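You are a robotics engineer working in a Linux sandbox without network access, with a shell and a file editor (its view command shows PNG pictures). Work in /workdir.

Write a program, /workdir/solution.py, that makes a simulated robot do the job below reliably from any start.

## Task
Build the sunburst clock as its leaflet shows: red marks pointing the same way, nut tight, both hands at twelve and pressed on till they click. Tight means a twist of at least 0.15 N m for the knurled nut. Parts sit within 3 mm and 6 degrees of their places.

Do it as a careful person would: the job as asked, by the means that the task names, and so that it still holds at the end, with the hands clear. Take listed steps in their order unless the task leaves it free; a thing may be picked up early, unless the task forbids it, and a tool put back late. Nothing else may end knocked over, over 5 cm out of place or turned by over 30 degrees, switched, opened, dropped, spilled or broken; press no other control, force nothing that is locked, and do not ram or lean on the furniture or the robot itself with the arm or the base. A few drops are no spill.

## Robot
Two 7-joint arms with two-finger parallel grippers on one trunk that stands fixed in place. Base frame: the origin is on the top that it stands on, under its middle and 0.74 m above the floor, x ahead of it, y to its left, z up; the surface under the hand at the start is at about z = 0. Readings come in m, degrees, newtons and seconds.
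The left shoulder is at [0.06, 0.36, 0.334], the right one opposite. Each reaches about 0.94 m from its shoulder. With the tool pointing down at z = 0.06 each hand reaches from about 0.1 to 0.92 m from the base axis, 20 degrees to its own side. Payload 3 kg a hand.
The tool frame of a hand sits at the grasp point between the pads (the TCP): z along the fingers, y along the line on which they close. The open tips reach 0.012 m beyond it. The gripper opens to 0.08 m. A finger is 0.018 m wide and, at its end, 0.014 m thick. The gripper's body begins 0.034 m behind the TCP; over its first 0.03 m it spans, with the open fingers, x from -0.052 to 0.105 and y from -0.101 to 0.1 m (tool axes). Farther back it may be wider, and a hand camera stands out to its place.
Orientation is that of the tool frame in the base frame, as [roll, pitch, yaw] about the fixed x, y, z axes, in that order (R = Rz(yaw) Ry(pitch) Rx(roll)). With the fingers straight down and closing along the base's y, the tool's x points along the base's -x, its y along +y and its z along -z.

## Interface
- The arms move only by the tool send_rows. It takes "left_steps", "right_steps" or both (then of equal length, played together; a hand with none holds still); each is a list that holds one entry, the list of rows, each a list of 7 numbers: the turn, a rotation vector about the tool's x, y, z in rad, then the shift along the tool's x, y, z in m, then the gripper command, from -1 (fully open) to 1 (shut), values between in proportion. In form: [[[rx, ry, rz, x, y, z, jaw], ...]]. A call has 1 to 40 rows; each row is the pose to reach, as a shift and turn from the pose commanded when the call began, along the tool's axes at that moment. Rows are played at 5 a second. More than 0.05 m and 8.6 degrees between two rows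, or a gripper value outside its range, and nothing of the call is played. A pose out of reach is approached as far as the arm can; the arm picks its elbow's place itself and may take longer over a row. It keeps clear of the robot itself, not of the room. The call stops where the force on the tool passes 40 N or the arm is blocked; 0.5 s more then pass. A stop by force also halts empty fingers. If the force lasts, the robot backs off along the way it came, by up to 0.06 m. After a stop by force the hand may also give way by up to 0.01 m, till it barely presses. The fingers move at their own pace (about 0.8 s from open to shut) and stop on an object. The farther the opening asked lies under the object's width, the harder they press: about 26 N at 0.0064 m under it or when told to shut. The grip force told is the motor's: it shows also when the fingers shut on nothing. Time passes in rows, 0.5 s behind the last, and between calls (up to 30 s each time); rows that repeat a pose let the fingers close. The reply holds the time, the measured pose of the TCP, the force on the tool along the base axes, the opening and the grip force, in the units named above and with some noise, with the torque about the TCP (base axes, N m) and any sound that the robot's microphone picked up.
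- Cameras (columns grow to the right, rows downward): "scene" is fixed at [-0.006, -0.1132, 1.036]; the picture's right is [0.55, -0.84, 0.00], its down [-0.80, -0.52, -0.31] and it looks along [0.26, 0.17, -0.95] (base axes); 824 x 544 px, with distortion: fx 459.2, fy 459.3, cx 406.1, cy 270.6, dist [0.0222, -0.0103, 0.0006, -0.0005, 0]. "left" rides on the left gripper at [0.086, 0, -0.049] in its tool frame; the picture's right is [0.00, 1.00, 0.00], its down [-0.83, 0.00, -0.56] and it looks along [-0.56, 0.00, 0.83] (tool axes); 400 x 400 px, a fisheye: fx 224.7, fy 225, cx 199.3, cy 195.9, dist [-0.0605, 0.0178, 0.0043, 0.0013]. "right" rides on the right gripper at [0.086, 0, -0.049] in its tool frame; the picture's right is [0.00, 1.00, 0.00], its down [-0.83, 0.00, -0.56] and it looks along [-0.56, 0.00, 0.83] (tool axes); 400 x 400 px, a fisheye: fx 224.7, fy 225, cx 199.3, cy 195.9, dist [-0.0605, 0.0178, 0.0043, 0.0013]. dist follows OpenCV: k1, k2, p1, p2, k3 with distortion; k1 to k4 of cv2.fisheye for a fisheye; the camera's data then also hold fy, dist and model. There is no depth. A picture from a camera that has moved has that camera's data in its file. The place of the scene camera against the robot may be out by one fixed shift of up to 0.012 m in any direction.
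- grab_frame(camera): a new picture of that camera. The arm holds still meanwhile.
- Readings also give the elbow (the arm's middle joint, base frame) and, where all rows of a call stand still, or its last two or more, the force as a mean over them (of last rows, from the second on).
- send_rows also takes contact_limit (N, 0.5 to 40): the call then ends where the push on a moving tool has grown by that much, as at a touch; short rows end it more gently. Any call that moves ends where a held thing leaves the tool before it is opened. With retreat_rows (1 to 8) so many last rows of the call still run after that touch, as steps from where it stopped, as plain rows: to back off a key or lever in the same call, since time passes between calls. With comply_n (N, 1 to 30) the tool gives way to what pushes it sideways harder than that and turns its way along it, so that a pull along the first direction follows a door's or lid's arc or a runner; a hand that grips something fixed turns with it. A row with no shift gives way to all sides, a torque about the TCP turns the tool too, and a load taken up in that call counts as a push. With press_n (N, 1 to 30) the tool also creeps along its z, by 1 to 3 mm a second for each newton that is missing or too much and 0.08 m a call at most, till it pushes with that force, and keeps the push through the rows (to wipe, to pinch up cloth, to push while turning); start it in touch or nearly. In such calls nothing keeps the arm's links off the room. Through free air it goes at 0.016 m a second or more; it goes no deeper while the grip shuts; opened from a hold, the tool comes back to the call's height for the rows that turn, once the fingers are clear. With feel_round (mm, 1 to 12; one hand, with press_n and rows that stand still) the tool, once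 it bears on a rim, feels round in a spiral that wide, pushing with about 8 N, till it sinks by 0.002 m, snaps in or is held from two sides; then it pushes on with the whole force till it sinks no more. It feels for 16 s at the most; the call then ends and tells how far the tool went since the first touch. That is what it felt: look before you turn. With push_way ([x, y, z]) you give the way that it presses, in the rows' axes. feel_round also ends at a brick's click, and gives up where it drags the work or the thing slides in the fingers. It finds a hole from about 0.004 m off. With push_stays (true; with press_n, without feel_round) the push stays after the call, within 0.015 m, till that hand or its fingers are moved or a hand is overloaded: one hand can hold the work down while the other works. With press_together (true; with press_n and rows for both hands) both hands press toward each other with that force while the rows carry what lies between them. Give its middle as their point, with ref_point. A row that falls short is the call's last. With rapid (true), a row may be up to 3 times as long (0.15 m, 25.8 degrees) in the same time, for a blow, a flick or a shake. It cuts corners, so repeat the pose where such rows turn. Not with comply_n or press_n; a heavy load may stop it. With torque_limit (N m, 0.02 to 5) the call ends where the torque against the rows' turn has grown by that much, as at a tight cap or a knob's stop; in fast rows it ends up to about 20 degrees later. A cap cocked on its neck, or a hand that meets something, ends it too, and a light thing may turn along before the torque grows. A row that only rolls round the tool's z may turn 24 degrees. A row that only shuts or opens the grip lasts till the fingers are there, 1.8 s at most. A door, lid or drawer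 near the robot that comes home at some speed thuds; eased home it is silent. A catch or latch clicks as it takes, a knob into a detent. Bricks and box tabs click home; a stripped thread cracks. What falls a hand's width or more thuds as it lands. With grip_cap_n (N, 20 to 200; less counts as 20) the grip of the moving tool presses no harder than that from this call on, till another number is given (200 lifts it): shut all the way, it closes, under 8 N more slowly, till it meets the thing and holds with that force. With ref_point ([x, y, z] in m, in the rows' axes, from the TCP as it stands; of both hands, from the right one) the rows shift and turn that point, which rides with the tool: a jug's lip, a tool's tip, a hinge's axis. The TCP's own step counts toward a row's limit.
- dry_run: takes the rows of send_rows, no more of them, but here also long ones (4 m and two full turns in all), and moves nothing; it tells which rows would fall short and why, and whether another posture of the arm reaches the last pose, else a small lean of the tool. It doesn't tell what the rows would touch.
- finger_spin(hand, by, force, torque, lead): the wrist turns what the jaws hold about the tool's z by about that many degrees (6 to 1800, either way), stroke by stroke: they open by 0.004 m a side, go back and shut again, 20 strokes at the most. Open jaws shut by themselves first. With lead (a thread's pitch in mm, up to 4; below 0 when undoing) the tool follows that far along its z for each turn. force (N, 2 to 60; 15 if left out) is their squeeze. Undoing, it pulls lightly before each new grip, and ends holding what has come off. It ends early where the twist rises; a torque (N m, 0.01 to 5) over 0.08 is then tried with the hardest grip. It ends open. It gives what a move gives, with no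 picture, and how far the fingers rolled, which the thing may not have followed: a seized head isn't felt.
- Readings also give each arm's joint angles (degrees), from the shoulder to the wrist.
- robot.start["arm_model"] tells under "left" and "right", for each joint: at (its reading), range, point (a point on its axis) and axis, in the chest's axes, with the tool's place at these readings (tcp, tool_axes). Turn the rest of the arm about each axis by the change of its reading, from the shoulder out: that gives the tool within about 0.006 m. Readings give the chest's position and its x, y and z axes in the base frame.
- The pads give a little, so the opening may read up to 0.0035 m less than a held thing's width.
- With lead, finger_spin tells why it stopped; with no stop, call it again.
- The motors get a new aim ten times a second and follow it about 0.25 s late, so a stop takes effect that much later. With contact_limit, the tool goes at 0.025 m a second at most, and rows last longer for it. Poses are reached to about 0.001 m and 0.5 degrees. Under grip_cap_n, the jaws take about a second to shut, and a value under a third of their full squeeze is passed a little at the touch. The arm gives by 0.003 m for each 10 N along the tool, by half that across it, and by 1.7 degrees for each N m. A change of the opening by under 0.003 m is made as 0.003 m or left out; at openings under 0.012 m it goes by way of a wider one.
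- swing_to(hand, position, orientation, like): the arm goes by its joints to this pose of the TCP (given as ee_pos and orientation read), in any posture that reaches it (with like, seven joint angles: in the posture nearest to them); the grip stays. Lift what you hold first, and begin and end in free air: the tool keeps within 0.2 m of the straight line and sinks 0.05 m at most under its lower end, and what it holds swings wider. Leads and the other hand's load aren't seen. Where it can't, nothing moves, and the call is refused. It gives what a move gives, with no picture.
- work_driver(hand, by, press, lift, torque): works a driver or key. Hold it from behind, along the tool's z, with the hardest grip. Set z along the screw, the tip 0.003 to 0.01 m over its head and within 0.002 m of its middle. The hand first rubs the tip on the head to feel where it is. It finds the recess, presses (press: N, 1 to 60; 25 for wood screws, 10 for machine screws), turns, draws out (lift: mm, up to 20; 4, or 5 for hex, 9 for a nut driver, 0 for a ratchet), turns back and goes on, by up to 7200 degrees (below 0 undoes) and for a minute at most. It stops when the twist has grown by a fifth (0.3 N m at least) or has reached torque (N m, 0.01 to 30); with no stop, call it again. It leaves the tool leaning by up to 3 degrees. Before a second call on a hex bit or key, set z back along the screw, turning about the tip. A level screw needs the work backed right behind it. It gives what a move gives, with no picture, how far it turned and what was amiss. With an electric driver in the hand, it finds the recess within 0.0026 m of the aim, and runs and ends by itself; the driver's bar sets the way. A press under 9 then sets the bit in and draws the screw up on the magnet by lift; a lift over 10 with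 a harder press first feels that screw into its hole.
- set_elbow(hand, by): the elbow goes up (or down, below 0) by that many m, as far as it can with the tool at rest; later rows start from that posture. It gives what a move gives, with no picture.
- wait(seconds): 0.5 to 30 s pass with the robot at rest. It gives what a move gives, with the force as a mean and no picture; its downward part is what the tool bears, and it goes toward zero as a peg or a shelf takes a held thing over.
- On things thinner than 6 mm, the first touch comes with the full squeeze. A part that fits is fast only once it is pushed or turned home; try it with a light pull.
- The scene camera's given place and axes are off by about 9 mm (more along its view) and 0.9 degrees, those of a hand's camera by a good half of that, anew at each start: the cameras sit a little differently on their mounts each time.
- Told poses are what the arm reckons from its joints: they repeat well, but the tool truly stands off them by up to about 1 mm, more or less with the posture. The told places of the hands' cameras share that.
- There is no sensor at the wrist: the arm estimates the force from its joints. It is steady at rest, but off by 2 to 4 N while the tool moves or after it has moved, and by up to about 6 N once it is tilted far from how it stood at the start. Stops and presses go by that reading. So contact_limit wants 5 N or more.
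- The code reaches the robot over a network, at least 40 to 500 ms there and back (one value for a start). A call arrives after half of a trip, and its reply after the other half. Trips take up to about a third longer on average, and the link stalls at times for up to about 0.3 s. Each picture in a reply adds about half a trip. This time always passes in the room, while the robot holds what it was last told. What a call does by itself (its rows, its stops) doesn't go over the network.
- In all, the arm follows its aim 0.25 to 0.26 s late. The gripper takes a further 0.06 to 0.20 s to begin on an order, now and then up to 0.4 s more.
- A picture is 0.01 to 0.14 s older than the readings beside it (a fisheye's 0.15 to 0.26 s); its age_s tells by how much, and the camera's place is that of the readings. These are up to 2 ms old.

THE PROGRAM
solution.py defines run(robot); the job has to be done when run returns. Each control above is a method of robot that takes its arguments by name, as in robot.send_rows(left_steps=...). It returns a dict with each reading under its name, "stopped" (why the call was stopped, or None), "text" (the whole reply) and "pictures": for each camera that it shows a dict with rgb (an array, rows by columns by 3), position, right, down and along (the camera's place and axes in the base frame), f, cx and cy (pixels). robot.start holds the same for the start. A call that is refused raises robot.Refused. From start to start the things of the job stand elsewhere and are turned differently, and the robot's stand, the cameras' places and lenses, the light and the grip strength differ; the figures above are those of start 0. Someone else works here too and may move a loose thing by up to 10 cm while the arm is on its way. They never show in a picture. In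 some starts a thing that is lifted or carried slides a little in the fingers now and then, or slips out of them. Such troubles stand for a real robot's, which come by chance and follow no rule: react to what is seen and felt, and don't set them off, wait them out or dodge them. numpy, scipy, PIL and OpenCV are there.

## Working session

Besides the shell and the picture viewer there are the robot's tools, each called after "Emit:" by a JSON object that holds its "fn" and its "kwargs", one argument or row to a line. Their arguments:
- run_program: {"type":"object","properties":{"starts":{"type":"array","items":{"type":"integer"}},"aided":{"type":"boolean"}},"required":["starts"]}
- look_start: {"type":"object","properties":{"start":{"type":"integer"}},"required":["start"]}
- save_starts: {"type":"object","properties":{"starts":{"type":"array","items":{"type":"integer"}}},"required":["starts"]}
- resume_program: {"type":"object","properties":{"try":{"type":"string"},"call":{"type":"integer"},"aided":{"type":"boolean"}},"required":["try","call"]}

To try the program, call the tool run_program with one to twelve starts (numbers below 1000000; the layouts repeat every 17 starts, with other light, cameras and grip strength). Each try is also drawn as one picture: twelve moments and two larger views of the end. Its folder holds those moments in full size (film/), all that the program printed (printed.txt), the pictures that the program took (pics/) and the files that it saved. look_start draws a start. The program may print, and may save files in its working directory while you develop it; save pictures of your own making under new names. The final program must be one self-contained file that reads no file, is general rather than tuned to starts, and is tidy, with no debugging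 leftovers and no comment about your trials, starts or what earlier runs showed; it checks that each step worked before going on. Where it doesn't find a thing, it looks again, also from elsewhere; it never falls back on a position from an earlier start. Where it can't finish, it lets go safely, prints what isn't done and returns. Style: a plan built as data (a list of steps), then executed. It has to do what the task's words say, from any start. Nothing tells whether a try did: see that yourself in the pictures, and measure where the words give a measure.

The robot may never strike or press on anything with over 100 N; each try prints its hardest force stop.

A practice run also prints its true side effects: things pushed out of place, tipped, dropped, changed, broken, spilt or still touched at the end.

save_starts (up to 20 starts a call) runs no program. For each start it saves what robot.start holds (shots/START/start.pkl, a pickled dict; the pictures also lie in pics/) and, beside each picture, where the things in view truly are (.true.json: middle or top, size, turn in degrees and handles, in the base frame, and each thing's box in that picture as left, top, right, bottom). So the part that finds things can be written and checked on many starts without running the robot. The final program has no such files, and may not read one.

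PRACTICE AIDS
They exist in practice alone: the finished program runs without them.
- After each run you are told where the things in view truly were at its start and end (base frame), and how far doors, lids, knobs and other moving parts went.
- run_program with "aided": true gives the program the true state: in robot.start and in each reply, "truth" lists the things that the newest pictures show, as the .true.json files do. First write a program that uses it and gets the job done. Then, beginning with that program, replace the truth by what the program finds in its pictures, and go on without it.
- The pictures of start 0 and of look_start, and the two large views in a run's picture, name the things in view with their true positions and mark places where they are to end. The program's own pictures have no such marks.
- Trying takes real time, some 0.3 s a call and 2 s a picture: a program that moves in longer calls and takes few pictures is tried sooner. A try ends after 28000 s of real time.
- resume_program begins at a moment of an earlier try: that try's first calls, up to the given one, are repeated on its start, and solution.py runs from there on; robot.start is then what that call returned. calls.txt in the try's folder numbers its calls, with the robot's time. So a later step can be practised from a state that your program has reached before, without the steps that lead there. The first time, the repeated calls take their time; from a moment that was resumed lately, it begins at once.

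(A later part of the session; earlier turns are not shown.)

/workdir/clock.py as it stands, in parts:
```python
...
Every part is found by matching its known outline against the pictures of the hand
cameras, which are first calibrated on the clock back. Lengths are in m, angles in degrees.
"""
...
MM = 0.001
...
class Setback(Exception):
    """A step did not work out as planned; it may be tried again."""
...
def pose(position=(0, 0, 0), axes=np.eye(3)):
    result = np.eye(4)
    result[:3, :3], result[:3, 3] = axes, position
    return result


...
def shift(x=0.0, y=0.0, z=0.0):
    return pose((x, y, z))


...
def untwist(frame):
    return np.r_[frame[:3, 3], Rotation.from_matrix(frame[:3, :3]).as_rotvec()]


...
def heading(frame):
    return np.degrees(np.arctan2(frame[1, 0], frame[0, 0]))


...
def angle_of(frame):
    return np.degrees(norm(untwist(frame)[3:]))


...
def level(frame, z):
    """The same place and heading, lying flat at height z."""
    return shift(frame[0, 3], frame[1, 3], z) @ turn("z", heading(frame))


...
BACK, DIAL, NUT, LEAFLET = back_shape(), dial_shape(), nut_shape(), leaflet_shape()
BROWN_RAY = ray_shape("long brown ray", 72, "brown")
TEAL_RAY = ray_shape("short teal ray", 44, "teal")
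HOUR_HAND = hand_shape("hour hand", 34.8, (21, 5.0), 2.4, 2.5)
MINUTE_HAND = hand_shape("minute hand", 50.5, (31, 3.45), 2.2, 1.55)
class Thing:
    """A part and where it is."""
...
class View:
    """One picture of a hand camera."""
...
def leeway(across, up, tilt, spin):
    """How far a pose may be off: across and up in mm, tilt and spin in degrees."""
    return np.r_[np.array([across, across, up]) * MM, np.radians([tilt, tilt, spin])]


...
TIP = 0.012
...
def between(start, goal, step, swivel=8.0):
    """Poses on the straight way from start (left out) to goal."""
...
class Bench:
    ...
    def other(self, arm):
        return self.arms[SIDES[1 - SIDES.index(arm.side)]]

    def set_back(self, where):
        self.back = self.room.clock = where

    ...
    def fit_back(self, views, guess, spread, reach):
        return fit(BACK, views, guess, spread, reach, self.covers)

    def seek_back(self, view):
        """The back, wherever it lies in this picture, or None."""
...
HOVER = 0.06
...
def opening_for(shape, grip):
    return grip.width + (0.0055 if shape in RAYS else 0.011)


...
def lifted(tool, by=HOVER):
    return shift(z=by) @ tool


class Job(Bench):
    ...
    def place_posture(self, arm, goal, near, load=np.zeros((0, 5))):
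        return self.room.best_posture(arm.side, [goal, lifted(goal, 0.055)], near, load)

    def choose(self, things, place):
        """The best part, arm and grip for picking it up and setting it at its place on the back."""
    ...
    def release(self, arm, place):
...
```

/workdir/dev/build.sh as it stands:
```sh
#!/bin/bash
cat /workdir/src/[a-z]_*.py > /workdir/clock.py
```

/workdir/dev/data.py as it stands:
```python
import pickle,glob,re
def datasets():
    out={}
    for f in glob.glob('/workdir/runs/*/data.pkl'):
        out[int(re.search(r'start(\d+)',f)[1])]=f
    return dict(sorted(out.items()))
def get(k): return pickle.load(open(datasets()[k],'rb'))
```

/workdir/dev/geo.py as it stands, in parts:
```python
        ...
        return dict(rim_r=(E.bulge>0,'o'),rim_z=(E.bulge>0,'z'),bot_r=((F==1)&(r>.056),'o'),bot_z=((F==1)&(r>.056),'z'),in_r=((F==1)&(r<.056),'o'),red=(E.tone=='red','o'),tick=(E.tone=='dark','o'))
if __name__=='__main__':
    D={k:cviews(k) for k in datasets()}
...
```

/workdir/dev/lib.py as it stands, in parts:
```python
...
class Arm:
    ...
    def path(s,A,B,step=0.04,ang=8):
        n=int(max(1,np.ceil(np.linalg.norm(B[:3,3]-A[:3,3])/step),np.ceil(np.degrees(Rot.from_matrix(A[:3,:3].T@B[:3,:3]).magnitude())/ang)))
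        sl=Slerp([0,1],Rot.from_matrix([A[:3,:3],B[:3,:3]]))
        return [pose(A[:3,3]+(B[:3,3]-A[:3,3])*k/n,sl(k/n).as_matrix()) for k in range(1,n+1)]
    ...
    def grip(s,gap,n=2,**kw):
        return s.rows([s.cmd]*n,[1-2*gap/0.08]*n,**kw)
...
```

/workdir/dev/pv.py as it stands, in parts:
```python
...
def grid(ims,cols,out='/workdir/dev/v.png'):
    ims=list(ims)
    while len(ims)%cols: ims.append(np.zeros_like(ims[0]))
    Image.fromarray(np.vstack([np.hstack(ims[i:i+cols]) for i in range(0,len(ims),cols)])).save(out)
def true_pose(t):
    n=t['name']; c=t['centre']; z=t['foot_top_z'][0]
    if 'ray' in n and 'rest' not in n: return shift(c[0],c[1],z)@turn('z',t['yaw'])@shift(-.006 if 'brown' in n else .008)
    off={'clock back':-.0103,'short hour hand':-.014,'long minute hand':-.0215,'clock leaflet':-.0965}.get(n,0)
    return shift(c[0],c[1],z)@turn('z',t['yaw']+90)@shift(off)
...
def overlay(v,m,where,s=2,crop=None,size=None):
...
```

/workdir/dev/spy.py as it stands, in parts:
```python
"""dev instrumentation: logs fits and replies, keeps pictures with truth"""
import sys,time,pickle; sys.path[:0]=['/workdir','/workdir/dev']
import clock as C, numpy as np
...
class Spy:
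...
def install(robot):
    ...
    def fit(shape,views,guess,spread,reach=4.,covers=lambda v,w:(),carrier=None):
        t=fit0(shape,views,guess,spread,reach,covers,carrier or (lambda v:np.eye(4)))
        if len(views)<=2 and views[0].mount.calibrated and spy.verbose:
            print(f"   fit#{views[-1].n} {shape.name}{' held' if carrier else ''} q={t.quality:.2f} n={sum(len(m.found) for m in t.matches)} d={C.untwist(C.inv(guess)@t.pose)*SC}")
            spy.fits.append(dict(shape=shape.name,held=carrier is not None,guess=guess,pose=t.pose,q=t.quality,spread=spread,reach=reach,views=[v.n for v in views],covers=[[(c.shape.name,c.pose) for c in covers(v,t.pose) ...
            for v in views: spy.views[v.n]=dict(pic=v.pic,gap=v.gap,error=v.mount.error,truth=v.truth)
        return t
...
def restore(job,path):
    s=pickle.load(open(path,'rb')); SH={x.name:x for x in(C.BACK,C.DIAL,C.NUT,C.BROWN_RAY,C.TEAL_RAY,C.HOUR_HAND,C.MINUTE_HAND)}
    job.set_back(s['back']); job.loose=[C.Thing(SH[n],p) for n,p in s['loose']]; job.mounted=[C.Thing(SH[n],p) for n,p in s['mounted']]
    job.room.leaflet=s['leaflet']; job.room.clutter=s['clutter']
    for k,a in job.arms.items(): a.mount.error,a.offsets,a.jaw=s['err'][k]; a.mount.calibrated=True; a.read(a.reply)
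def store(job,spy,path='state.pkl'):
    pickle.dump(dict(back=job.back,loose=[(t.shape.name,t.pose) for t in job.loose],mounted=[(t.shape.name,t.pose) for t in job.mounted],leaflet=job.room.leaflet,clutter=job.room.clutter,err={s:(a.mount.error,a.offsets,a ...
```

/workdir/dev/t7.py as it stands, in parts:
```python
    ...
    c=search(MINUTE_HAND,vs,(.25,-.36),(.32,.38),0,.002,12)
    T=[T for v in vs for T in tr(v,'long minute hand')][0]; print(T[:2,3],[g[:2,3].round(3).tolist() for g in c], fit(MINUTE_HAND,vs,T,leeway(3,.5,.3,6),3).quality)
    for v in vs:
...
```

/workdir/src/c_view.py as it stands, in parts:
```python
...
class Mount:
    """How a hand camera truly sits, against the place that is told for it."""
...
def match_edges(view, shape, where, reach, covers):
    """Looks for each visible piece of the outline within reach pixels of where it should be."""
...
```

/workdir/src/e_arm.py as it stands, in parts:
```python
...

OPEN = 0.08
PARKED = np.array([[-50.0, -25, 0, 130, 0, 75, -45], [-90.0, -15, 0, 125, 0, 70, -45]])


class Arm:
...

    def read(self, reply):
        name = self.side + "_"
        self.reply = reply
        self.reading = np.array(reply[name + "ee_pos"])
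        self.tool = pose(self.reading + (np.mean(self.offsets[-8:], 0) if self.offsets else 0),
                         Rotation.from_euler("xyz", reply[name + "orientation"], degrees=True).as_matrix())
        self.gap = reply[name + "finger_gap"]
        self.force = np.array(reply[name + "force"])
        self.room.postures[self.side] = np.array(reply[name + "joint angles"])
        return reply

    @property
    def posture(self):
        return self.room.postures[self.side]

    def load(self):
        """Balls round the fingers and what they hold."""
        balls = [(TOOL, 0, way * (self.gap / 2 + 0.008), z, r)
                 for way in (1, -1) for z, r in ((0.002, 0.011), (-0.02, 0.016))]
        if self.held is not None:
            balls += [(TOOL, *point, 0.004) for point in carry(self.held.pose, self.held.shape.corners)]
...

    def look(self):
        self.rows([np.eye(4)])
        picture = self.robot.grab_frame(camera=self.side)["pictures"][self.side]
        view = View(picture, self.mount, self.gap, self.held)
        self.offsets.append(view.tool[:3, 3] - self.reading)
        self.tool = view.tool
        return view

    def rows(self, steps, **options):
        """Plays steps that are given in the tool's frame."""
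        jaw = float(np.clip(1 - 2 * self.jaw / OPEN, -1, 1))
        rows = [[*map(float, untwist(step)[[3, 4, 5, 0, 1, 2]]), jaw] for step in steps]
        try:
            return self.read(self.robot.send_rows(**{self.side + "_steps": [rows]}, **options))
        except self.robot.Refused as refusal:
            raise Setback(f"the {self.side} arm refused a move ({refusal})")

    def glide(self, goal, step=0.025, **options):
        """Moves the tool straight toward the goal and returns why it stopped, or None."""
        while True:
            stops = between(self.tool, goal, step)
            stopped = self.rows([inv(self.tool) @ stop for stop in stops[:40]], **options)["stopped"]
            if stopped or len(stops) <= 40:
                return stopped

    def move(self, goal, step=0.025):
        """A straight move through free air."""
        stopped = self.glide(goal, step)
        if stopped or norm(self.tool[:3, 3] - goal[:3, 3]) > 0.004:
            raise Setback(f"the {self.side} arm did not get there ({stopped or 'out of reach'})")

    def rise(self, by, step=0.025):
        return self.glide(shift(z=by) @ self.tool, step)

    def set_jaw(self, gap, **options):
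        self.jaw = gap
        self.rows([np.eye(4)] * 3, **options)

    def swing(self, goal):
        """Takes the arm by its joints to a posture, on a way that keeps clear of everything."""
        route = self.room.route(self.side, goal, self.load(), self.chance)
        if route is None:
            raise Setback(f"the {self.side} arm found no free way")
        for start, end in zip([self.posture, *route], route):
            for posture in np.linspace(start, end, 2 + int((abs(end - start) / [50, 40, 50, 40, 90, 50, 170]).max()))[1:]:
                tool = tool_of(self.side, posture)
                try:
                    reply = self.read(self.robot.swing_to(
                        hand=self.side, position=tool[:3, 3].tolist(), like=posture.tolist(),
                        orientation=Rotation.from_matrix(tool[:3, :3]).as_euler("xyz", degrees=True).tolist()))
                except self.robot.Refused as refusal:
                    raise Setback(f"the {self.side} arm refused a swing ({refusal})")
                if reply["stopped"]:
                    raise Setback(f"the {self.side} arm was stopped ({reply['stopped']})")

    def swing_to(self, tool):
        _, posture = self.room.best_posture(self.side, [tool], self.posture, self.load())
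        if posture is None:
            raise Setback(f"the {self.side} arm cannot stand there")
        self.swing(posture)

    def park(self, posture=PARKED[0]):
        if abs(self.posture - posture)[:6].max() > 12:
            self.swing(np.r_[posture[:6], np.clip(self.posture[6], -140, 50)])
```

```bash
cd /workdir; cat runs/012_start8/printed.txt | cut -c1-260 | head -28
```

```text
swing [-0.3 -0.1  0. ] [ 0.  -0.2  0.2] [ 1.7 -0.4  1.9]
still [-0.1  0.1  0.1] [-0.1 -0.2 -0. ] [ 1.7 -0.6  1.7]
still [-0.1  0.   0.1] [-0.1 -0.2 -0. ] [ 1.4 -0.6  1.8]
[ 0.09 -0.1   0.15] [-0.19  0.1  -0.05] [-0.1 -0.2 -0. ] [ 1.4 -0.6  1.7]
[ 0.04 -0.19  0.04] [-0.23  0.29 -0.08] [-0.1 -0.2 -0. ] [ 1.4 -0.4  1.8]
[ 0.16  0.12 -0.03] [-0.39  0.18 -0.06] [-0.1 -0.2 -0. ] [ 1.5 -0.7  1.8]
[-0.18 -0.09  0.  ] [-0.21  0.26 -0.06] [-0.1 -0.2 -0. ] [ 1.4 -0.4  1.6]
[-0.49 -0.05 -0.08] [0.28 0.31 0.02] [-0.1 -0.2 -0. ] [ 1.4 -0.6  1.7]
[-0.4  -0.3  -0.05] [ 0.18  0.01 -0.13] [-0.1 -0.2 -0. ] [1. 0. 1.]
[ 0.18  0.46 -0.02] [-0.11 -0.46 -0.01] [-0.1 -0.2 -0. ] [ 0.6 -0.2  0.9]
[ 0.45 -0.22  0.03] [-0.55 -0.24 -0.05] [-0.1 -0.2 -0. ] [ 0.8 -0.2  1. ]
[ 0.97  0.1  -0.24] [-0.32 -0.34  0.19] [-0.1 -0.2 -0. ] [ 1.1 -0.9  0.4]
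[-0.89 -0.44  0.06] [0.47 0.1  0.13] [-0.1 -0.2 -0. ] [ 1.1 -0.8  0.4]
[-0.98 -0.2  -0.05] [0.35 0.31 0.17] [-0.1 -0.2 -0. ] [ 0.7 -0.9  1. ]
[0.91 0.36 0.18] [-0.46 -0.06 -0.01] [-0.1 -0.2 -0. ] [ 0.5 -0.9  0.8]
[-2.78 -0.55  1.  ] [ 0.11  0.49 -0.  ] [ 0.  -0.2 -0. ] [ 2.5 -1.2  0.9]
[ 2.23 -1.88  0.68] [-0.52  0.18  0.32] [-0.1 -0.2 -0. ] [ 1.2 -0.6  0.5]
[2.59 1.5  0.15] [-0.41 -0.43  0.06] [-0.1 -0.2 -0. ] [ 1.1 -0.8  1.2]
[-0.59  2.73  1.1 ] [ 0.17 -0.46 -0.04] [ 0.  -0.2 -0. ] [ 1.4 -1.2  0.1]
[12.1   8.83  0.72] [-0.33 -0.49 -0.06] [-0.1 -0.1 -0. ] [ 0.4 -1.1  0.4]
[-14.8   -0.05   2.41] [ 0.18  0.67 -0.07] [ 0.  -0.3 -0. ] [ 2.1 -0.5  0.7]
[-14.28   4.38   1.43] [-0.15  0.19 -0.5 ] [ 0.  -0.2 -0. ] [ 2.3 -1.1  1.6]
[  7.52 -12.8   -2.15] [0.13 0.29 0.25] [-0.1 -0.2 -0. ] [ 0.7  0.5 -0.1]
still [ 0.13  0.29 -0.15] [ 0.  -0.2 -0. ] [1.3 0.1 0.1]
down2 [ 0.23  0.49 -0.35] [-0.1 -0.2 -0. ] [ 0.9 -0.7  1.2]
down2 [0.23 0.49 0.35] [-0.1 -0.2 -0. ] [ 0.9 -0.3  1.3]
down2 [0.13 0.39 0.45] [-0.1 -0.2 -0. ] [ 1.4 -0.8  0.6]
down2 [-0.07  0.09  0.55] [-0.1 -0.2 -0. ] [ 0.6 -0.8  1.1]
```

```bash
cd /workdir; python3 - <<'EOF'
s=open('src/e_arm.py').read()
a=s.index('    def read(self'); b=s.index('    @property\n    def posture')
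s=s[:a]+'''    def read(self, reply, aim=None):
        """Takes in a reply. The pose last aimed at is kept for as long as the tool follows it."""
        name = self.side + "_"
        self.reading = np.array(reply[name + "ee_pos"])
        self.tool = pose(self.reading + (np.mean(self.offsets[-8:], 0) if self.offsets else 0),
                         Rotation.from_euler("xyz", reply[name + "orientation"], degrees=True).as_matrix())
        self.aim = aim if aim is not None and self.at(aim) and not reply["stopped"] else self.tool
        self.gap = reply[name + "finger_gap"]
        self.force = np.array(reply[name + "force"])
        self.torque = reply[name + "ft_torque"][2]
        self.room.postures[self.side] = np.array(reply[name + "joint angles"])
        self.reply = reply
        return reply

    def at(self, goal, within=1.1 * MM):
        return norm(self.tool[:3, 3] - goal[:3, 3]) < within and angle_of(inv(self.tool) @ goal) < within / MM

'''+s[b:]
a=s.index('    def look(self'); b=s.index('    def swing(self')
s=s[:a]+'''    def look(self):
        self.rows([np.eye(4)])
        picture = self.robot.grab_frame(camera=self.side)["pictures"][self.side]
        view = View(picture, self.mount, self.gap, self.held)
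        self.offsets.append(view.tool[:3, 3] - self.reading)
        self.tool = view.tool
        return view

    def rows(self, steps, **options):
        """Plays steps that are given in the tool's frame; returns why they were stopped, or None."""
        jaw = float(np.clip(1 - 2 * self.jaw / OPEN, -1, 1))
        rows = [[*map(float, untwist(step)[[3, 4, 5, 0, 1, 2]]), jaw] for step in steps]
        try:
            reply = self.robot.send_rows(**{self.side + "_steps": [rows]}, **options)
        except self.robot.Refused as refusal:
            raise Setback(f"the {self.side} arm refused a move ({refusal})")
        return self.read(reply, None if "press_n" in options else self.aim @ steps[-1])["stopped"]

    def glide(self, goal, step=0.025, **options):
        """Moves the tool straight toward the goal; returns why it stopped, or None."""
        stops = between(self.aim, goal, step)
        for first in range(0, len(stops), 40):
            stopped = self.rows([inv(self.aim) @ stop for stop in stops[first:first + 40]], **options)
            if stopped:
                return stopped
        return None

    def move(self, goal, step=0.025, **options):
        """A straight move through free air."""
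        for _ in range(3):
            stopped = self.glide(goal, step, **options)
            if self.at(goal):
                return
        if not self.at(goal, 2.5 * MM):
            raise Setback(f"the {self.side} arm did not get there ({stopped or 'out of reach'})")

    def rise(self, by, step=0.025):
        return self.glide(shift(z=by) @ self.aim, step)

    def press(self, force, steps=(np.eye(4),) * 4, **options):
        """Pushes straight down with this force while the steps are played."""
        return self.rows(steps, press_n=force, push_way=(-self.tool[2, :3]).tolist(), **options)

    def ease(self):
        """Takes back the push that is left after pressing."""
        self.rise(np.clip(self.force[2], 0, 40) * GIVE)

    def set_jaw(self, gap):
        self.jaw = gap
        self.rows([np.eye(4)] * 3)

'''+s[b:]
s=s.replace('''                    reply = self.read(self.robot.swing_to(''','''                    reply = self.read(self.robot.swing_to(''')
s=s.replace('OPEN = 0.08\n','OPEN = 0.08\nGIVE = 0.3 * MM\n')
open('src/e_arm.py','w').write(s)
EOF
dev/build.sh; cat > solution.py <<'EOF'
import sys; sys.path[:0]=['/workdir','/workdir/dev']
import spy as S, time, pickle, traceback
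from clock import *
def run(robot):
    spy=S.install(robot); job=Job(spy); S.restore(job,'/workdir/runs/011_start8/state.pkl')
    def truth(): print('   truth',[(t['name'][:9],t['centre'],t['yaw'],t['tilt'],t['foot_top_z'][0]) for t in spy.truth if t['name'] in('short hour hand','long minute hand','clock back')])
    try:
        arm=job.arms['left']; arm.jaw=arm.gap
        job.set_back(job.seek_back(arm.look()).pose); job.mounted.append(Thing(NUT,shift(z=.029))); job.loose=[t for t in job.loose if t.shape is not NUT]
        for shape,z,top in ((HOUR_HAND,.039,.056),(MINUTE_HAND,.048,.056)):
            place=shift(z=z)
            thing,choice=job.choose([t for t in job.loose if t.shape is shape],place); arm,grip=choice.arm,choice.grip
            print('choice',arm.side,choice.cost,grip.drawback,heading(grip.tool))
            job.other(arm).park(choice.parked); arm.set_jaw(opening_for(shape,grip)); arm.swing(choice.posture)
            high=arm.look(); seen=fit(shape,[high],thing.pose,leeway(3,.6,.3,3),6)
            arm.move(lifted(level(seen.pose,seen.pose[2,3])@grip.tool,.016))
            low=arm.look(); seen=fit(shape,[high,low],seen.pose,leeway(1,.5,.3,1),3)
            arm.glide(level(seen.pose,-.004)@grip.tool,.002,contact_limit=6); arm.press(4)
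            table=arm.tool[2,3]-TIP; print('table',table*1e3,'vision',seen.pose[2,3]*1e3)
            seen=fit(shape,[high,low],level(seen.pose,table),leeway(1,.02,.1,1),3)
            arm.move(seen.pose@grip.tool); arm.set_jaw(0.); job.loose.remove(thing)
            v=arm.look(); seen=fit(shape,[v],seen.pose,leeway(1,.02,.1,2),4); truth()
            arm.held=Thing(shape,inv(v.tool)@seen.pose); print('held',arm.held.pose[:3,3]*1e3,arm.gap); arm.rise(HOVER,.015)
            def goal(above): return job.back@lifted(place,above)@inv(arm.held.pose)
            def both(spread,reach):
                v=arm.look(); arm.held=v.held=fit(shape,[v],arm.held.pose,leeway(1,.05,.5,2),3,carrier=lambda v:v.tool)
                job.set_back(job.fit_back([v],job.back,spread,reach).pose); rep('seen'); truth()
            def rep(tag): print(tag,untwist(inv(job.back@place)@arm.tool@arm.held.pose)*S.SC,'F',arm.force,arm.gap,[l for l in arm.reply['text'].split('\n') if not l.startswith(('left','right','chest','t:'))])
            arm.swing(job.place_posture(arm,goal(0),arm.posture)[1]); both(leeway(3,1.5,.3,2),6)
            arm.move(goal(top-z+.003),.015); both(leeway(1,.5,.2,.5),3)
            arm.move(goal(top-z+.002)); rep('entry')
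            arm.glide(goal(-.002),.001,contact_limit=6); rep('touch'); both(leeway(1,.5,.2,.5),3)
            for f in (5,8,11,14,17,20,24):
                arm.press(f); rep(f'press{f}')
                if 'click' in arm.reply['text']: break
            arm.ease(); rep('ease'); both(leeway(1,.5,.2,.5),3)
            job.release(arm,place); truth()
        S.store(job,spy)
    except Exception: traceback.print_exc(file=sys.stdout)
    spy.save()
EOF
```

```text
(no output)
```

Emit:
{"fn": "resume_program", "kwargs": {
  "try": "011_start8",
  "call": 383,
  "aided": true
}}

```text
start 8: the program ran to its end; ended at 785 s after 82 calls; force stops 0; side effects: none; picture: runs/013_start8/film.png
truly, at the start (base frame, m): clock back middle [0.358, 0.007, 0.028], turned -91.0 degrees; long brown ray middle [0.337, 0.254, 0.014], turned 86.0 degrees; long brown ray middle [0.43, 0.25, 0.014], turned 88.0 degrees; long brown ray middle [0.524, 0.247, 0.014], turned 90.0 degrees; short teal ray middle [0.383, 0.238, 0.014], turned 86.0 degrees; short teal ray middle [0.477, 0.235, 0.014], turned 88.0 degrees; short teal ray middle [0.571, 0.231, 0.014], turned 90.0 degrees; clock dial middle [0.466, -0.262, 0.007], turned -31.0 degrees; knurled nut middle [0.188, -0.175, 0.005], turned 163.0 degrees; short hour hand middle [0.271, -0.18, 0.005], turned 144.0 degrees; long minute hand middle [0.383, -0.433, 0.005], turned 177.0 degrees; clock leaflet middle [0.667, -0.062, 0.133], turned -92.0 degrees; ray rest middle [0.451, 0.241, 0.005], turned -92.0 degrees; medium tree tier middle [0.445, 0.535, 0.031], turned -108.0 degrees; star middle [0.29, 0.4, 0.035], turned -90.0 degrees; yellow peg light middle [0.309, 0.447, 0.025], turned -150.0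 degrees
truly, at the end (base frame, m): clock back middle [0.358, 0.008, 0.028], turned -126.0 degrees; long brown ray middle [0.361, 0.107, 0.022], turned 84.0 degrees; long brown ray middle [0.264, -0.024, 0.022], turned -156.0 degrees; long brown ray middle [0.426, -0.043, 0.022], turned -36.0 degrees; short teal ray middle [0.341, -0.066, 0.022], turned -96.0 degrees; short teal ray middle [0.286, 0.061, 0.022], turned 144.0 degrees; short teal ray middle [0.424, 0.045, 0.022], turned 24.0 degrees; clock dial middle [0.351, 0.014, 0.032], turned -127.0 degrees; knurled nut middle [0.35, 0.014, 0.033], turned 70.0 degrees; short hour hand middle [0.361, 0.005, 0.044], turned -126.0 degrees; long minute hand middle [0.367, 0.001, 0.053], turned -126.0 degrees; ray rest middle [0.451, 0.241, 0.005], turned -92.0 degrees; clock leaflet middle [0.667, -0.062, 0.133], turned -92.0 degrees; star middle [0.29, 0.4, 0.035], turned -90.0 degrees; tree base middle [0.335, 0.7, 0.026], turned -90.0 degrees; yellow peg light middle [0.309, 0.555, 0.025], turned 90.0 degrees
 [0.367, 0.001, 0.06], -126.0, 0, 0.056)]
 #69 send_rows {'press_n': 5, 'push_way': [-0.002554167496414087, -0.0027089454630079557, 1.000017244764252]} z=68.0 F=[-4.1, -1.1, 4.2] gap=0.0112 stop=None []
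press5 [-1.06  0.24  6.59 -0.14  0.27  0.16] F [-4.1 -1.1  4.2] 0.0112 []
 #70 send_rows {'press_n': 8, 'push_way': [2.168404344971009e-19, -0.0034906514152236376, 0.9999939076577904]} z=62.7 F=[-1.5, -0.8, 1.8] gap=0.0112 stop=None []
press8 [-0.89  0.9   1.28 -0.04  0.17  0.06] F [-1.5 -0.8  1.8] 0.0112 []
 #71 send_rows {'press_n': 11, 'push_way': [-0.0017453283658983088, -0.00174532570761188, 0.9999969538288952]} z=62.4 F=[-4.5, -4.3, 11.1] gap=0.0112 stop=None []
press11 [-0.95  0.98  0.98 -0.04  0.17  0.06] F [-4.5 -4.3 11.1] 0.0112 []
 #72 send_rows {'press_n': 14, 'push_way': [-0.0017453283658983088, -0.00174532570761188, 0.9999969538288952]} z=62.4 F=[-3.9, -1.4, 11.5] gap=0.0112 stop=None []
press14 [-0.86  1.06  0.98  0.06  0.17  0.16] F [-3.9 -1.4 11.5] 0.0112 []
 #73 send_rows {'press_n': 17, 'push_way': [-0.0017453283658983088, -1.2240642527361345e-16, 0.9999984769132877]} z=62.2 F=[-5.4, -3.2, 16.9] gap=0.0112 stop=None []
press17 [-0.92  1.16  0.79  0.16  0.17  0.16] F [-5.4 -3.2 16.9] 0.0112 []
 #74 send_rows {'press_n': 20, 'push_way': [-0.0017453283658983086, 0.0017453257076118797, 0.9999969538288952]} z=61.2 F=[-6.4, -7.4, 20.6] gap=0.0112 stop=None ['heard: snap']
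press20 [-0.71  1.04 -0.22  0.06  0.07  0.06] F [-6.4 -7.4 20.6] 0.0112 ['heard: snap']
 #75 send_rows {'press_n': 24, 'push_way': [-0.003490651415223732, 1.22514845490862e-16, 0.9999939076577903]} z=60.1 F=[-7.2, -8.2, 23.0] gap=0.0112 stop=None []
press24 [-0.67  0.82 -1.32  0.06  0.07  0.06] F [-7.2 -8.2 23. ] 0.0112 []
ease [-0.69  0.82 -1.32  0.06  0.17  0.06] F [-2.4  1.1  3.9] 0.0112 []
   fit#78 clock back q=0.81 n=204 d=[ 0.73  0.64 -0.03 -0.01 -0.02 -0.01]
seen [-2.99 -0.2  -1.16  0.01  0.36  0.4 ] F [-2.7  0.9  4.3] 0.0112 []
   truth [('clock bac', [0.358, 0.008, 0.028], -126.0, 0, 0.0), ('short hou', [0.361, 0.005, 0.044], -126.0, 0, 0.039), ('long minu', [0.368, 0.001, 0.053], -126.0, 0, 0.049)]
   fit#82 clock back q=0.78 n=266 d=[ 0.34  0.14 -0.3   0.02  0.02 -0.  ]
   fit#82 minute hand q=0.69 n=70 d=[-1.03 -0.   -0.3  -0.07 -0.56  0.25]
placed 0.69 [-1.03 -0.   -0.3  -0.07 -0.55  0.25]
   truth [('clock bac', [0.358, 0.008, 0.028], -126.0, 0, 0.0), ('short hou', [0.361, 0.005, 0.044], -126.0, 0, 0.039), ('long minu', [0.367, 0.001, 0.053], -126.0, 0, 0.049)]
```

```bash
cd /workdir; cat runs/013_start8/printed.txt | grep -v '^ #' | cut -c1-220 | head -60
```

```text
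   fit#2 clock back q=0.85 n=263 d=[ 0.24  2.68  0.02  0.01 -0.04 -0.1 ]
   fit#2 clock back q=0.09 n=114 d=[ 3.31 -0.69 -0.18 -0.02  0.02 -1.68]
   fit#2 clock back q=0.18 n=112 d=[ 3.02 -0.62 -1.89  0.08 -0.2  -1.81]
choice left 2.207379895801961 0.17548094716167123 15.000000000000014
table 0.23398545371539764 vision 0.1352780516860431
   truth [('clock bac', [0.356, 0.008, 0.028], -126.0, 0, 0.0), ('short hou', [0.271, -0.18, 0.005], 144.0, 0, 0.0), ('long minu', [0.383, -0.433, 0.005], 177.0, 0, 0.0)]
held [ 0.24  0.22 12.67] 0.0108
   fit#20 clock back q=0.85 n=262 d=[-0.07  0.11  0.13  0.05 -0.07 -0.03]
seen [-0.11 -0.09 54.47 -0.46  0.24 -0.17] F [ 1.  -1.1  1.2] 0.0108 []
   truth [('clock bac', [0.356, 0.008, 0.028], -126.0, 0, 0.0), ('short hou', [0.36, 0.005, 0.098], -127.0, 0, 0.093), ('long minu', [0.383, -0.433, 0.005], 177.0, 0, 0.0)]
   fit#23 clock back q=0.83 n=224 d=[ 0.01 -0.06  0.14 -0.1  -0.03 -0.01]
seen [-0.5  -0.29 19.8   0.04 -0.09 -0.81] F [ 0.9 -1.7  1.3] 0.0108 []
   truth [('clock bac', [0.356, 0.008, 0.028], -126.0, 0, 0.0), ('short hou', [0.359, 0.005, 0.064], -127.0, 0, 0.059), ('long minu', [0.383, -0.433, 0.005], 177.0, 0, 0.0)]
entry [ 0.06 -0.14 19.01  0.31  0.22  0.05] F [ 0.7 -1.5  0.7] 0.0108 []
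touch [-0.01 -0.41  8.91  0.31  0.22  0.05] F [-0.3 -1.1  2.4] 0.0108 ["stopped in row 13 (left hand): the force on the tool changed by as much as was asked; the commanded pose now lies on the row's line, as far along as
   fit#27 clock back q=0.81 n=208 d=[ 0.03  0.07  0.15 -0.01  0.02 -0.04]
seen [-0.23 -0.14  8.86  0.39  0.23  0.22] F [-0.1 -1.2  2.5] 0.0108 []
   truth [('clock bac', [0.356, 0.008, 0.028], -126.0, 0, 0.0), ('short hou', [0.36, 0.005, 0.053], -126.0, 0, 0.048), ('long minu', [0.383, -0.433, 0.005], 177.0, 0, 0.0)]
press5 [-0.5  -0.67  8.44  0.41  0.34  0.18] F [-1.6 -1.1  5.1] 0.0108 []
press8 [-0.77 -0.48  4.54  0.41  0.34  0.18] F [ 1.6 -1.4  1.4] 0.0108 []
press11 [-0.23 -0.34  1.14  0.44  0.24  0.08] F [-0.9  1.2  9.9] 0.0108 []
press14 [-0.23 -0.34  1.04  0.44  0.24  0.08] F [-1.5  2.1 12.9] 0.0108 []
press17 [-0.3  -0.26 -0.16  0.44  0.24  0.08] F [-2.2  3.3 16.3] 0.0108 ['heard: snap']
press20 [-0.13 -0.3  -0.16  0.37  0.12  0.08] F [-3.   3.8 18.9] 0.0108 []
press24 [ 0.03 -0.18 -1.06  0.37  0.12  0.08] F [-3.6  4.9 23.5] 0.0108 []
ease [ 0.01 -0.18 -1.06  0.34  0.22  0.18] F [0.6 0.2 5.7] 0.0108 []
   fit#37 clock back q=0.79 n=184 d=[ 0.63 -0.26 -0.12  0.02  0.04  0.  ]
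seen [-1.77 -0.62 -1.01  0.38  0.15  0.45] F [0.6 0.  5.4] 0.0108 []
   truth [('clock bac', [0.357, 0.007, 0.028], -126.0, 0, 0.0), ('short hou', [0.36, 0.005, 0.044], -126.0, 0, 0.039), ('long minu', [0.383, -0.433, 0.005], 177.0, 0, 0.0)]
   fit#41 clock back q=0.85 n=268 d=[ 0.14  0.05 -0.03  0.08 -0.05  0.07]
   fit#41 hour hand q=0.80 n=56 d=[-0.02  0.08  0.24 -0.21 -0.2   0.33]
placed 0.8 [-0.02  0.08  0.24 -0.2  -0.19  0.33]
   truth [('clock bac', [0.357, 0.007, 0.028], -126.0, 0, 0.0), ('short hou', [0.36, 0.005, 0.044], -126.0, 0, 0.039), ('long minu', [0.383, -0.433, 0.005], 177.0, 0, 0.0)]
choice right 2.2966801803237917 2.2496396739927864e-32 7.016709298534876e-15
table 0.19366576323214674 vision 0.15399444261247294
   truth [('clock bac', [0.357, 0.007, 0.028], -126.0, 0, 0.0), ('short hou', [0.36, 0.005, 0.044], -126.0, 0, 0.039), ('long minu', [0.383, -0.434, 0.005], 177.0, 0, 0.0)]
held [-0.92 -0.05 12.24] 0.0112
   fit#61 clock back q=0.76 n=285 d=[ 0.22  1.13  0.32 -0.03 -0.05 -0.01]
seen [ 0.17 -0.79 54.27 -0.02  0.02  0.42] F [-0.8 -1.2  0.4] 0.0112 []
   truth [('clock bac', [0.357, 0.007, 0.028], -126.0, 0, 0.0), ('short hou', [0.36, 0.005, 0.044], -126.0, 0, 0.039), ('long minu', [0.367, -0.001, 0.107], -126.0, 0, 0.103)]
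   fit#64 clock back q=0.79 n=232 d=[-0.15  0.03  0.08 -0.08  0.02  0.02]
seen [-0.55  0.25 10.6  -0.15  0.12 -0.41] F [-0.4 -0.9 -0.1] 0.0112 []
   truth [('clock bac', [0.357, 0.007, 0.028], -126.0, 0, 0.0), ('short hou', [0.36, 0.005, 0.044], -126.0, 0, 0.039), ('long minu', [0.367, 0.0, 0.064], -127.0, 0, 0.059)]
entry [-0.59  0.34  9.69 -0.1   0.19  0.02] F [-0.8 -1.1  0.4] 0.0112 []
touch [-0.78  0.09  6.89 -0.1   0.19  0.02] F [-1.3 -1.2  1.1] 0.0112 ["stopped in row 5 (right hand): the force on the tool changed by as much as was asked; the commanded pose now lies on the row's line, as far along as
   fit#68 clock back q=0.81 n=223 d=[ 0.09  0.06  0.21 -0.05  0.02  0.01]
seen [-0.85  0.14  6.73 -0.1   0.13  0.12] F [-1.5 -1.3  1.4] 0.0112 []
   truth [('clock bac', [0.357, 0.007, 0.028], -126.0, 0, 0.0), ('short hou', [0.36, 0.005, 0.044], -126.0, 0, 0.039), ('long minu', [0.367, 0.001, 0.06], -126.0, 0, 0.056)]
press5 [-1.06  0.24  6.59 -0.14  0.27  0.16] F [-4.1 -1.1  4.2] 0.0112 []
press8 [-0.89  0.9   1.28 -0.04  0.17  0.06] F [-1.5 -0.8  1.8] 0.0112 []
press11 [-0.95  0.98  0.98 -0.04  0.17  0.06] F [-4.5 -4.3 11.1] 0.0112 []
press14 [-0.86  1.06  0.98  0.06  0.17  0.16] F [-3.9 -1.4 11.5] 0.0112 []
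press17 [-0.92  1.16  0.79  0.16  0.17  0.16] F [-5.4 -3.2 16.9] 0.0112 []
press20 [-0.71  1.04 -0.22  0.06  0.07  0.06] F [-6.4 -7.4 20.6] 0.0112 ['heard: snap']
press24 [-0.67  0.82 -1.32  0.06  0.07  0.06] F [-7.2 -8.2 23. ] 0.0112 []
ease [-0.69  0.82 -1.32  0.06  0.17  0.06] F [-2.4  1.1  3.9] 0.0112 []
   fit#78 clock back q=0.81 n=204 d=[ 0.73  0.64 -0.03 -0.01 -0.02 -0.01]
seen [-2.99 -0.2  -1.16  0.01  0.36  0.4 ] F [-2.7  0.9  4.3] 0.0112 []
   truth [('clock bac', [0.358, 0.008, 0.028], -126.0, 0, 0.0), ('short hou', [0.361, 0.005, 0.044], -126.0, 0, 0.039), ('long minu', [0.368, 0.001, 0.053], -126.0, 0, 0.049)]
   fit#82 clock back q=0.78 n=266 d=[ 0.34  0.14 -0.3   0.02  0.02 -0.  ]
```

```bash
cd /workdir; cat dev/t7.py | head -30; cat > dev/show_fits.py <<'EOF'
import sys; sys.path[:0]=['/workdir','/workdir/dev']
from pv import *
import pickle
SN={x.name:x for x in(BACK,DIAL,NUT,BROWN_RAY,TEAL_RAY,HOUR_HAND,MINUTE_HAND)}
def load(run):
    D=pickle.load(open(f'/workdir/runs/{run}/fits.pkl','rb')); V={}
    for n,v in D['views'].items():
        m=Mount(); m.error=v['error']; m.calibrated=True; V[n]=View(v['pic'],m,v['gap']); V[n].raw=np.asarray(v['pic']['rgb']); V[n].truth=v['truth']; V[n].n=n
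    return D['fits'],V
def pic(f,V,s=4,crop=120,k=-1):
    v=V[f['views'][k]]; where=(v.tool if f['held'] else np.eye(4))@f['pose']
    m=match_edges(v,SN[f['shape']],where,1.5,[Thing(SN[n],p) for n,p in f['covers'][k]])
    im=overlay(v,m,where,s,crop); cv2.putText(im,f"{v.n} {f['shape']} {f['q']:.2f}",(4,16),0,.55,(255,255,0),1); return im
if __name__=='__main__':
    F,V=load(sys.argv[1]); name=sys.argv[2]; s=int(sys.argv[3]); crop=int(sys.argv[4]); want=list(map(int,sys.argv[5:]))
    last={f['views'][-1]:f for f in F if name in f['shape'] and (not want or f['views'][-1] in want)}
    grid([pic(f,V,s,crop) for f in list(last.values())[:16]],4)
EOF
python3 dev/show_fits.py 013_start8 hand 4 120
```

```text
from pv import *
ims=[]
for k in (0,12):
    d,V=cviews(k); vs=[v for v in V if v.side=='right' and v.tag.startswith('survey')]
    c=search(MINUTE_HAND,vs,(.25,-.36),(.32,.38),0,.002,12)
    T=[T for v in vs for T in tr(v,'long minute hand')][0]; print(T[:2,3],[g[:2,3].round(3).tolist() for g in c], fit(MINUTE_HAND,vs,T,leeway(3,.5,.3,6),3).quality)
    for v in vs:
        im=v.raw.copy()
        for i,g in enumerate(c):
            p=v.pixels(carry(g,[[0,0,0],[.049,0,0]])).astype(int); cv2.line(im,tuple(p[0]),tuple(p[1]),(255,0,255),1); cv2.putText(im,str(i),tuple(p[0]),0,.35,(0,255,0))
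        ims.append(im)
grid(ims,3)
```

View /workdir/dev/v.png

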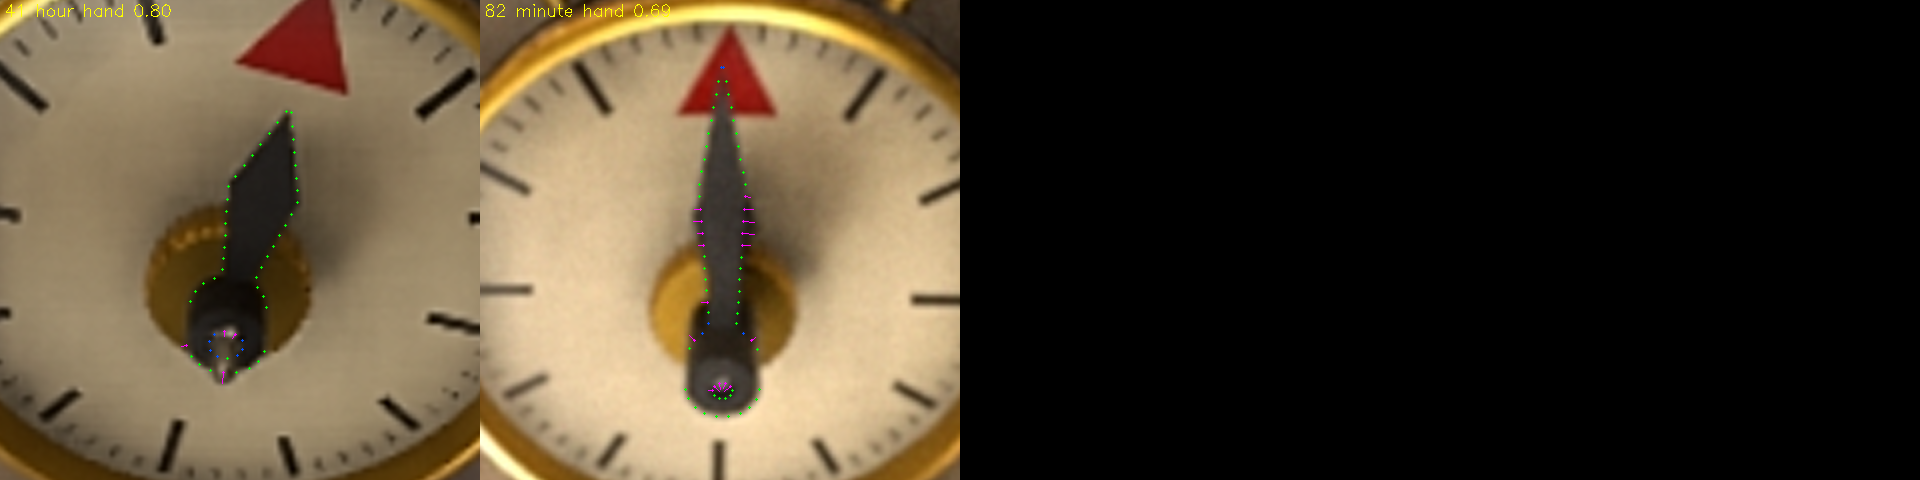

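```bash
cd /workdir; grep -E "choice|contact_limit|seat|placed" runs/007_start8/printed.txt | cut -c1-150 | head -40; python3 - <<'EOF'
import pickle
d=pickle.load(open('shots/0/start.pkl','rb')); print(d.keys()); print(d['text'][:300] if 'text' in d else '')
EOF
```

```text
choice left 2.2 0.0 [ 27.  17. -12. 141.   9.  23.  98.]
 #60 send_rows {'contact_limit': 7} z=24.1 F=[-0.2, 0.1, -0.3] gap=0.032 stop=None []
 #73 send_rows {'contact_limit': 6} z=33.1 F=[-0.4, 0.1, 3.5] gap=0.0252 stop=None []
seat [ 0.84 -0.55 -0.05  0.06 -0.16  0.08]
placed 0.7 [ 0.98 -0.39 -0.7  -0.25 -0.25 -0.24]
choice left 2.4 0.0 [ 33.   7. -14. 158.   6.  16. 101.]
 #88 send_rows {'contact_limit': 7} z=24.2 F=[-0.1, 0.8, 1.3] gap=0.032 stop=None []
 #101 send_rows {'contact_limit': 6} z=32.7 F=[1.2, 1.0, 1.3] gap=0.0245 stop=stopped in row 11 (left hand): the force on the tool changed by as much 
seat [ 0.31  0.01 -0.14  0.2   0.12 -0.12]
placed 0.97 [ 0.26  0.27 -0.29  0.12 -0.33 -0.02]
choice right 3.2 0.0 [ 53.  40.  14.  99. -14.  42. -12.]
 #119 send_rows {'contact_limit': 7} z=24.9 F=[-1.7, -1.1, 1.2] gap=0.0328 stop=None []
 #132 send_rows {'contact_limit': 6} z=32.9 F=[-0.1, -1.0, 1.7] gap=0.0248 stop=stopped in row 11 (right hand): the force on the tool changed by as mu
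seat [-0.45  0.19  0.4   0.17 -0.04 -0.24]
placed 0.93 [-0.25  0.37  0.75  0.07  0.31  0.15]
choice right 2.8 0.0 [ 52.  43.  11.  94. -11.  44. -18.]
 #147 send_rows {'contact_limit': 7} z=24.2 F=[-0.1, -0.8, 2.0] gap=0.032 stop=None []
 #160 send_rows {'contact_limit': 6} z=32.3 F=[-0.4, -1.1, 3.7] gap=0.0245 stop=None []
seat [ 0.61  0.4  -0.34  0.13  0.22  0.08]
placed 1.0 [ 0.44 -0.48 -0.06 -0.08  0.12 -0.56]
choice left 3.1 0.0 [ 28.  12. -11. 150.   7.  19.  99.]
 #178 send_rows {'contact_limit': 7} z=24.1 F=[1.6, -0.9, 0.3] gap=0.0328 stop=None []
 #191 send_rows {'contact_limit': 6} z=33.0 F=[0.5, -0.6, 0.2] gap=0.0256 stop=stopped in row 11 (left hand): the force on the tool changed by as much
seat [-0.18  0.17 -0.21  0.39 -0.12 -0.05]
placed 1.0 [-0.58 -0.04  0.12 -0.38  0.08 -0.05]
choice left 3.3 0.0 [ 25.  22. -11. 132.   9.  27.  97.]
 #208 send_rows {'contact_limit': 7} z=24.2 F=[1.5, -1.7, 0.6] gap=0.0324 stop=None []
 #221 send_rows {'contact_limit': 6} z=32.5 F=[1.3, -0.4, 1.5] gap=0.0245 stop=stopped in row 11 (left hand): the force on the tool changed by as much
seat [-0.27 -0.43 -0.19 -0.15  0.2   0.2 ]
placed 0.97 [-0.14 -0.47 -0.25 -0.14  0.03 -0.1 ]
choice right 2.2 0 [  4.  14.   3. 147.  -2.  19. -34.]
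 #238 send_rows {'contact_limit': 7} z=17.9 F=[0.6, -1.1, 0.4] gap=0.0148 stop=None []
 #251 send_rows {'contact_limit': 6} z=44.0 F=[-1.0, 0.4, 0.9] gap=0.0043 stop=stopped in row 34 (right hand): the force on the tool changed by as muc
seat [ 0.1  -0.38  0.76  0.14  0.04  0.09]
placed 0.94 [ 0.22 -0.49  0.67  0.09 -0.18  0.14]
dict_keys(['stopped', 'text', 't', 'left_ee_pos', 'left_orientation', 'left_force', 'left_ft_torque', 'left_finger_gap', 'left_grip_force', 'left_joint angles', 'left_elbow', 'right_ee_pos', 'right_orientation', 'right_force', 'right_ft_torque', 'right_finger_gap', 'right_grip_force', 'right_joint angles', 'right_elbow', 'chest position', 'chest axes', 'pictures', 'arm_model'])
t: 0.0
left_ee_pos: [0.4939, 0.3447, 0.3353]
left_orientation: [-180.0, 0.0, 180.0]
left_force: [0.0, 0.0, 0.0]
left_ft_torque: [0.0, 0.0, 0.0]
left_finger_gap: 0.0799
left_grip_force: 0.0
left_joint angles: [1.3, -19.7, 0.7, 139.1, 0.3, 60.5, 1.8]
left_elbow: [0.0311, 0.3599, 0.659]
right_ee_pos: [
```

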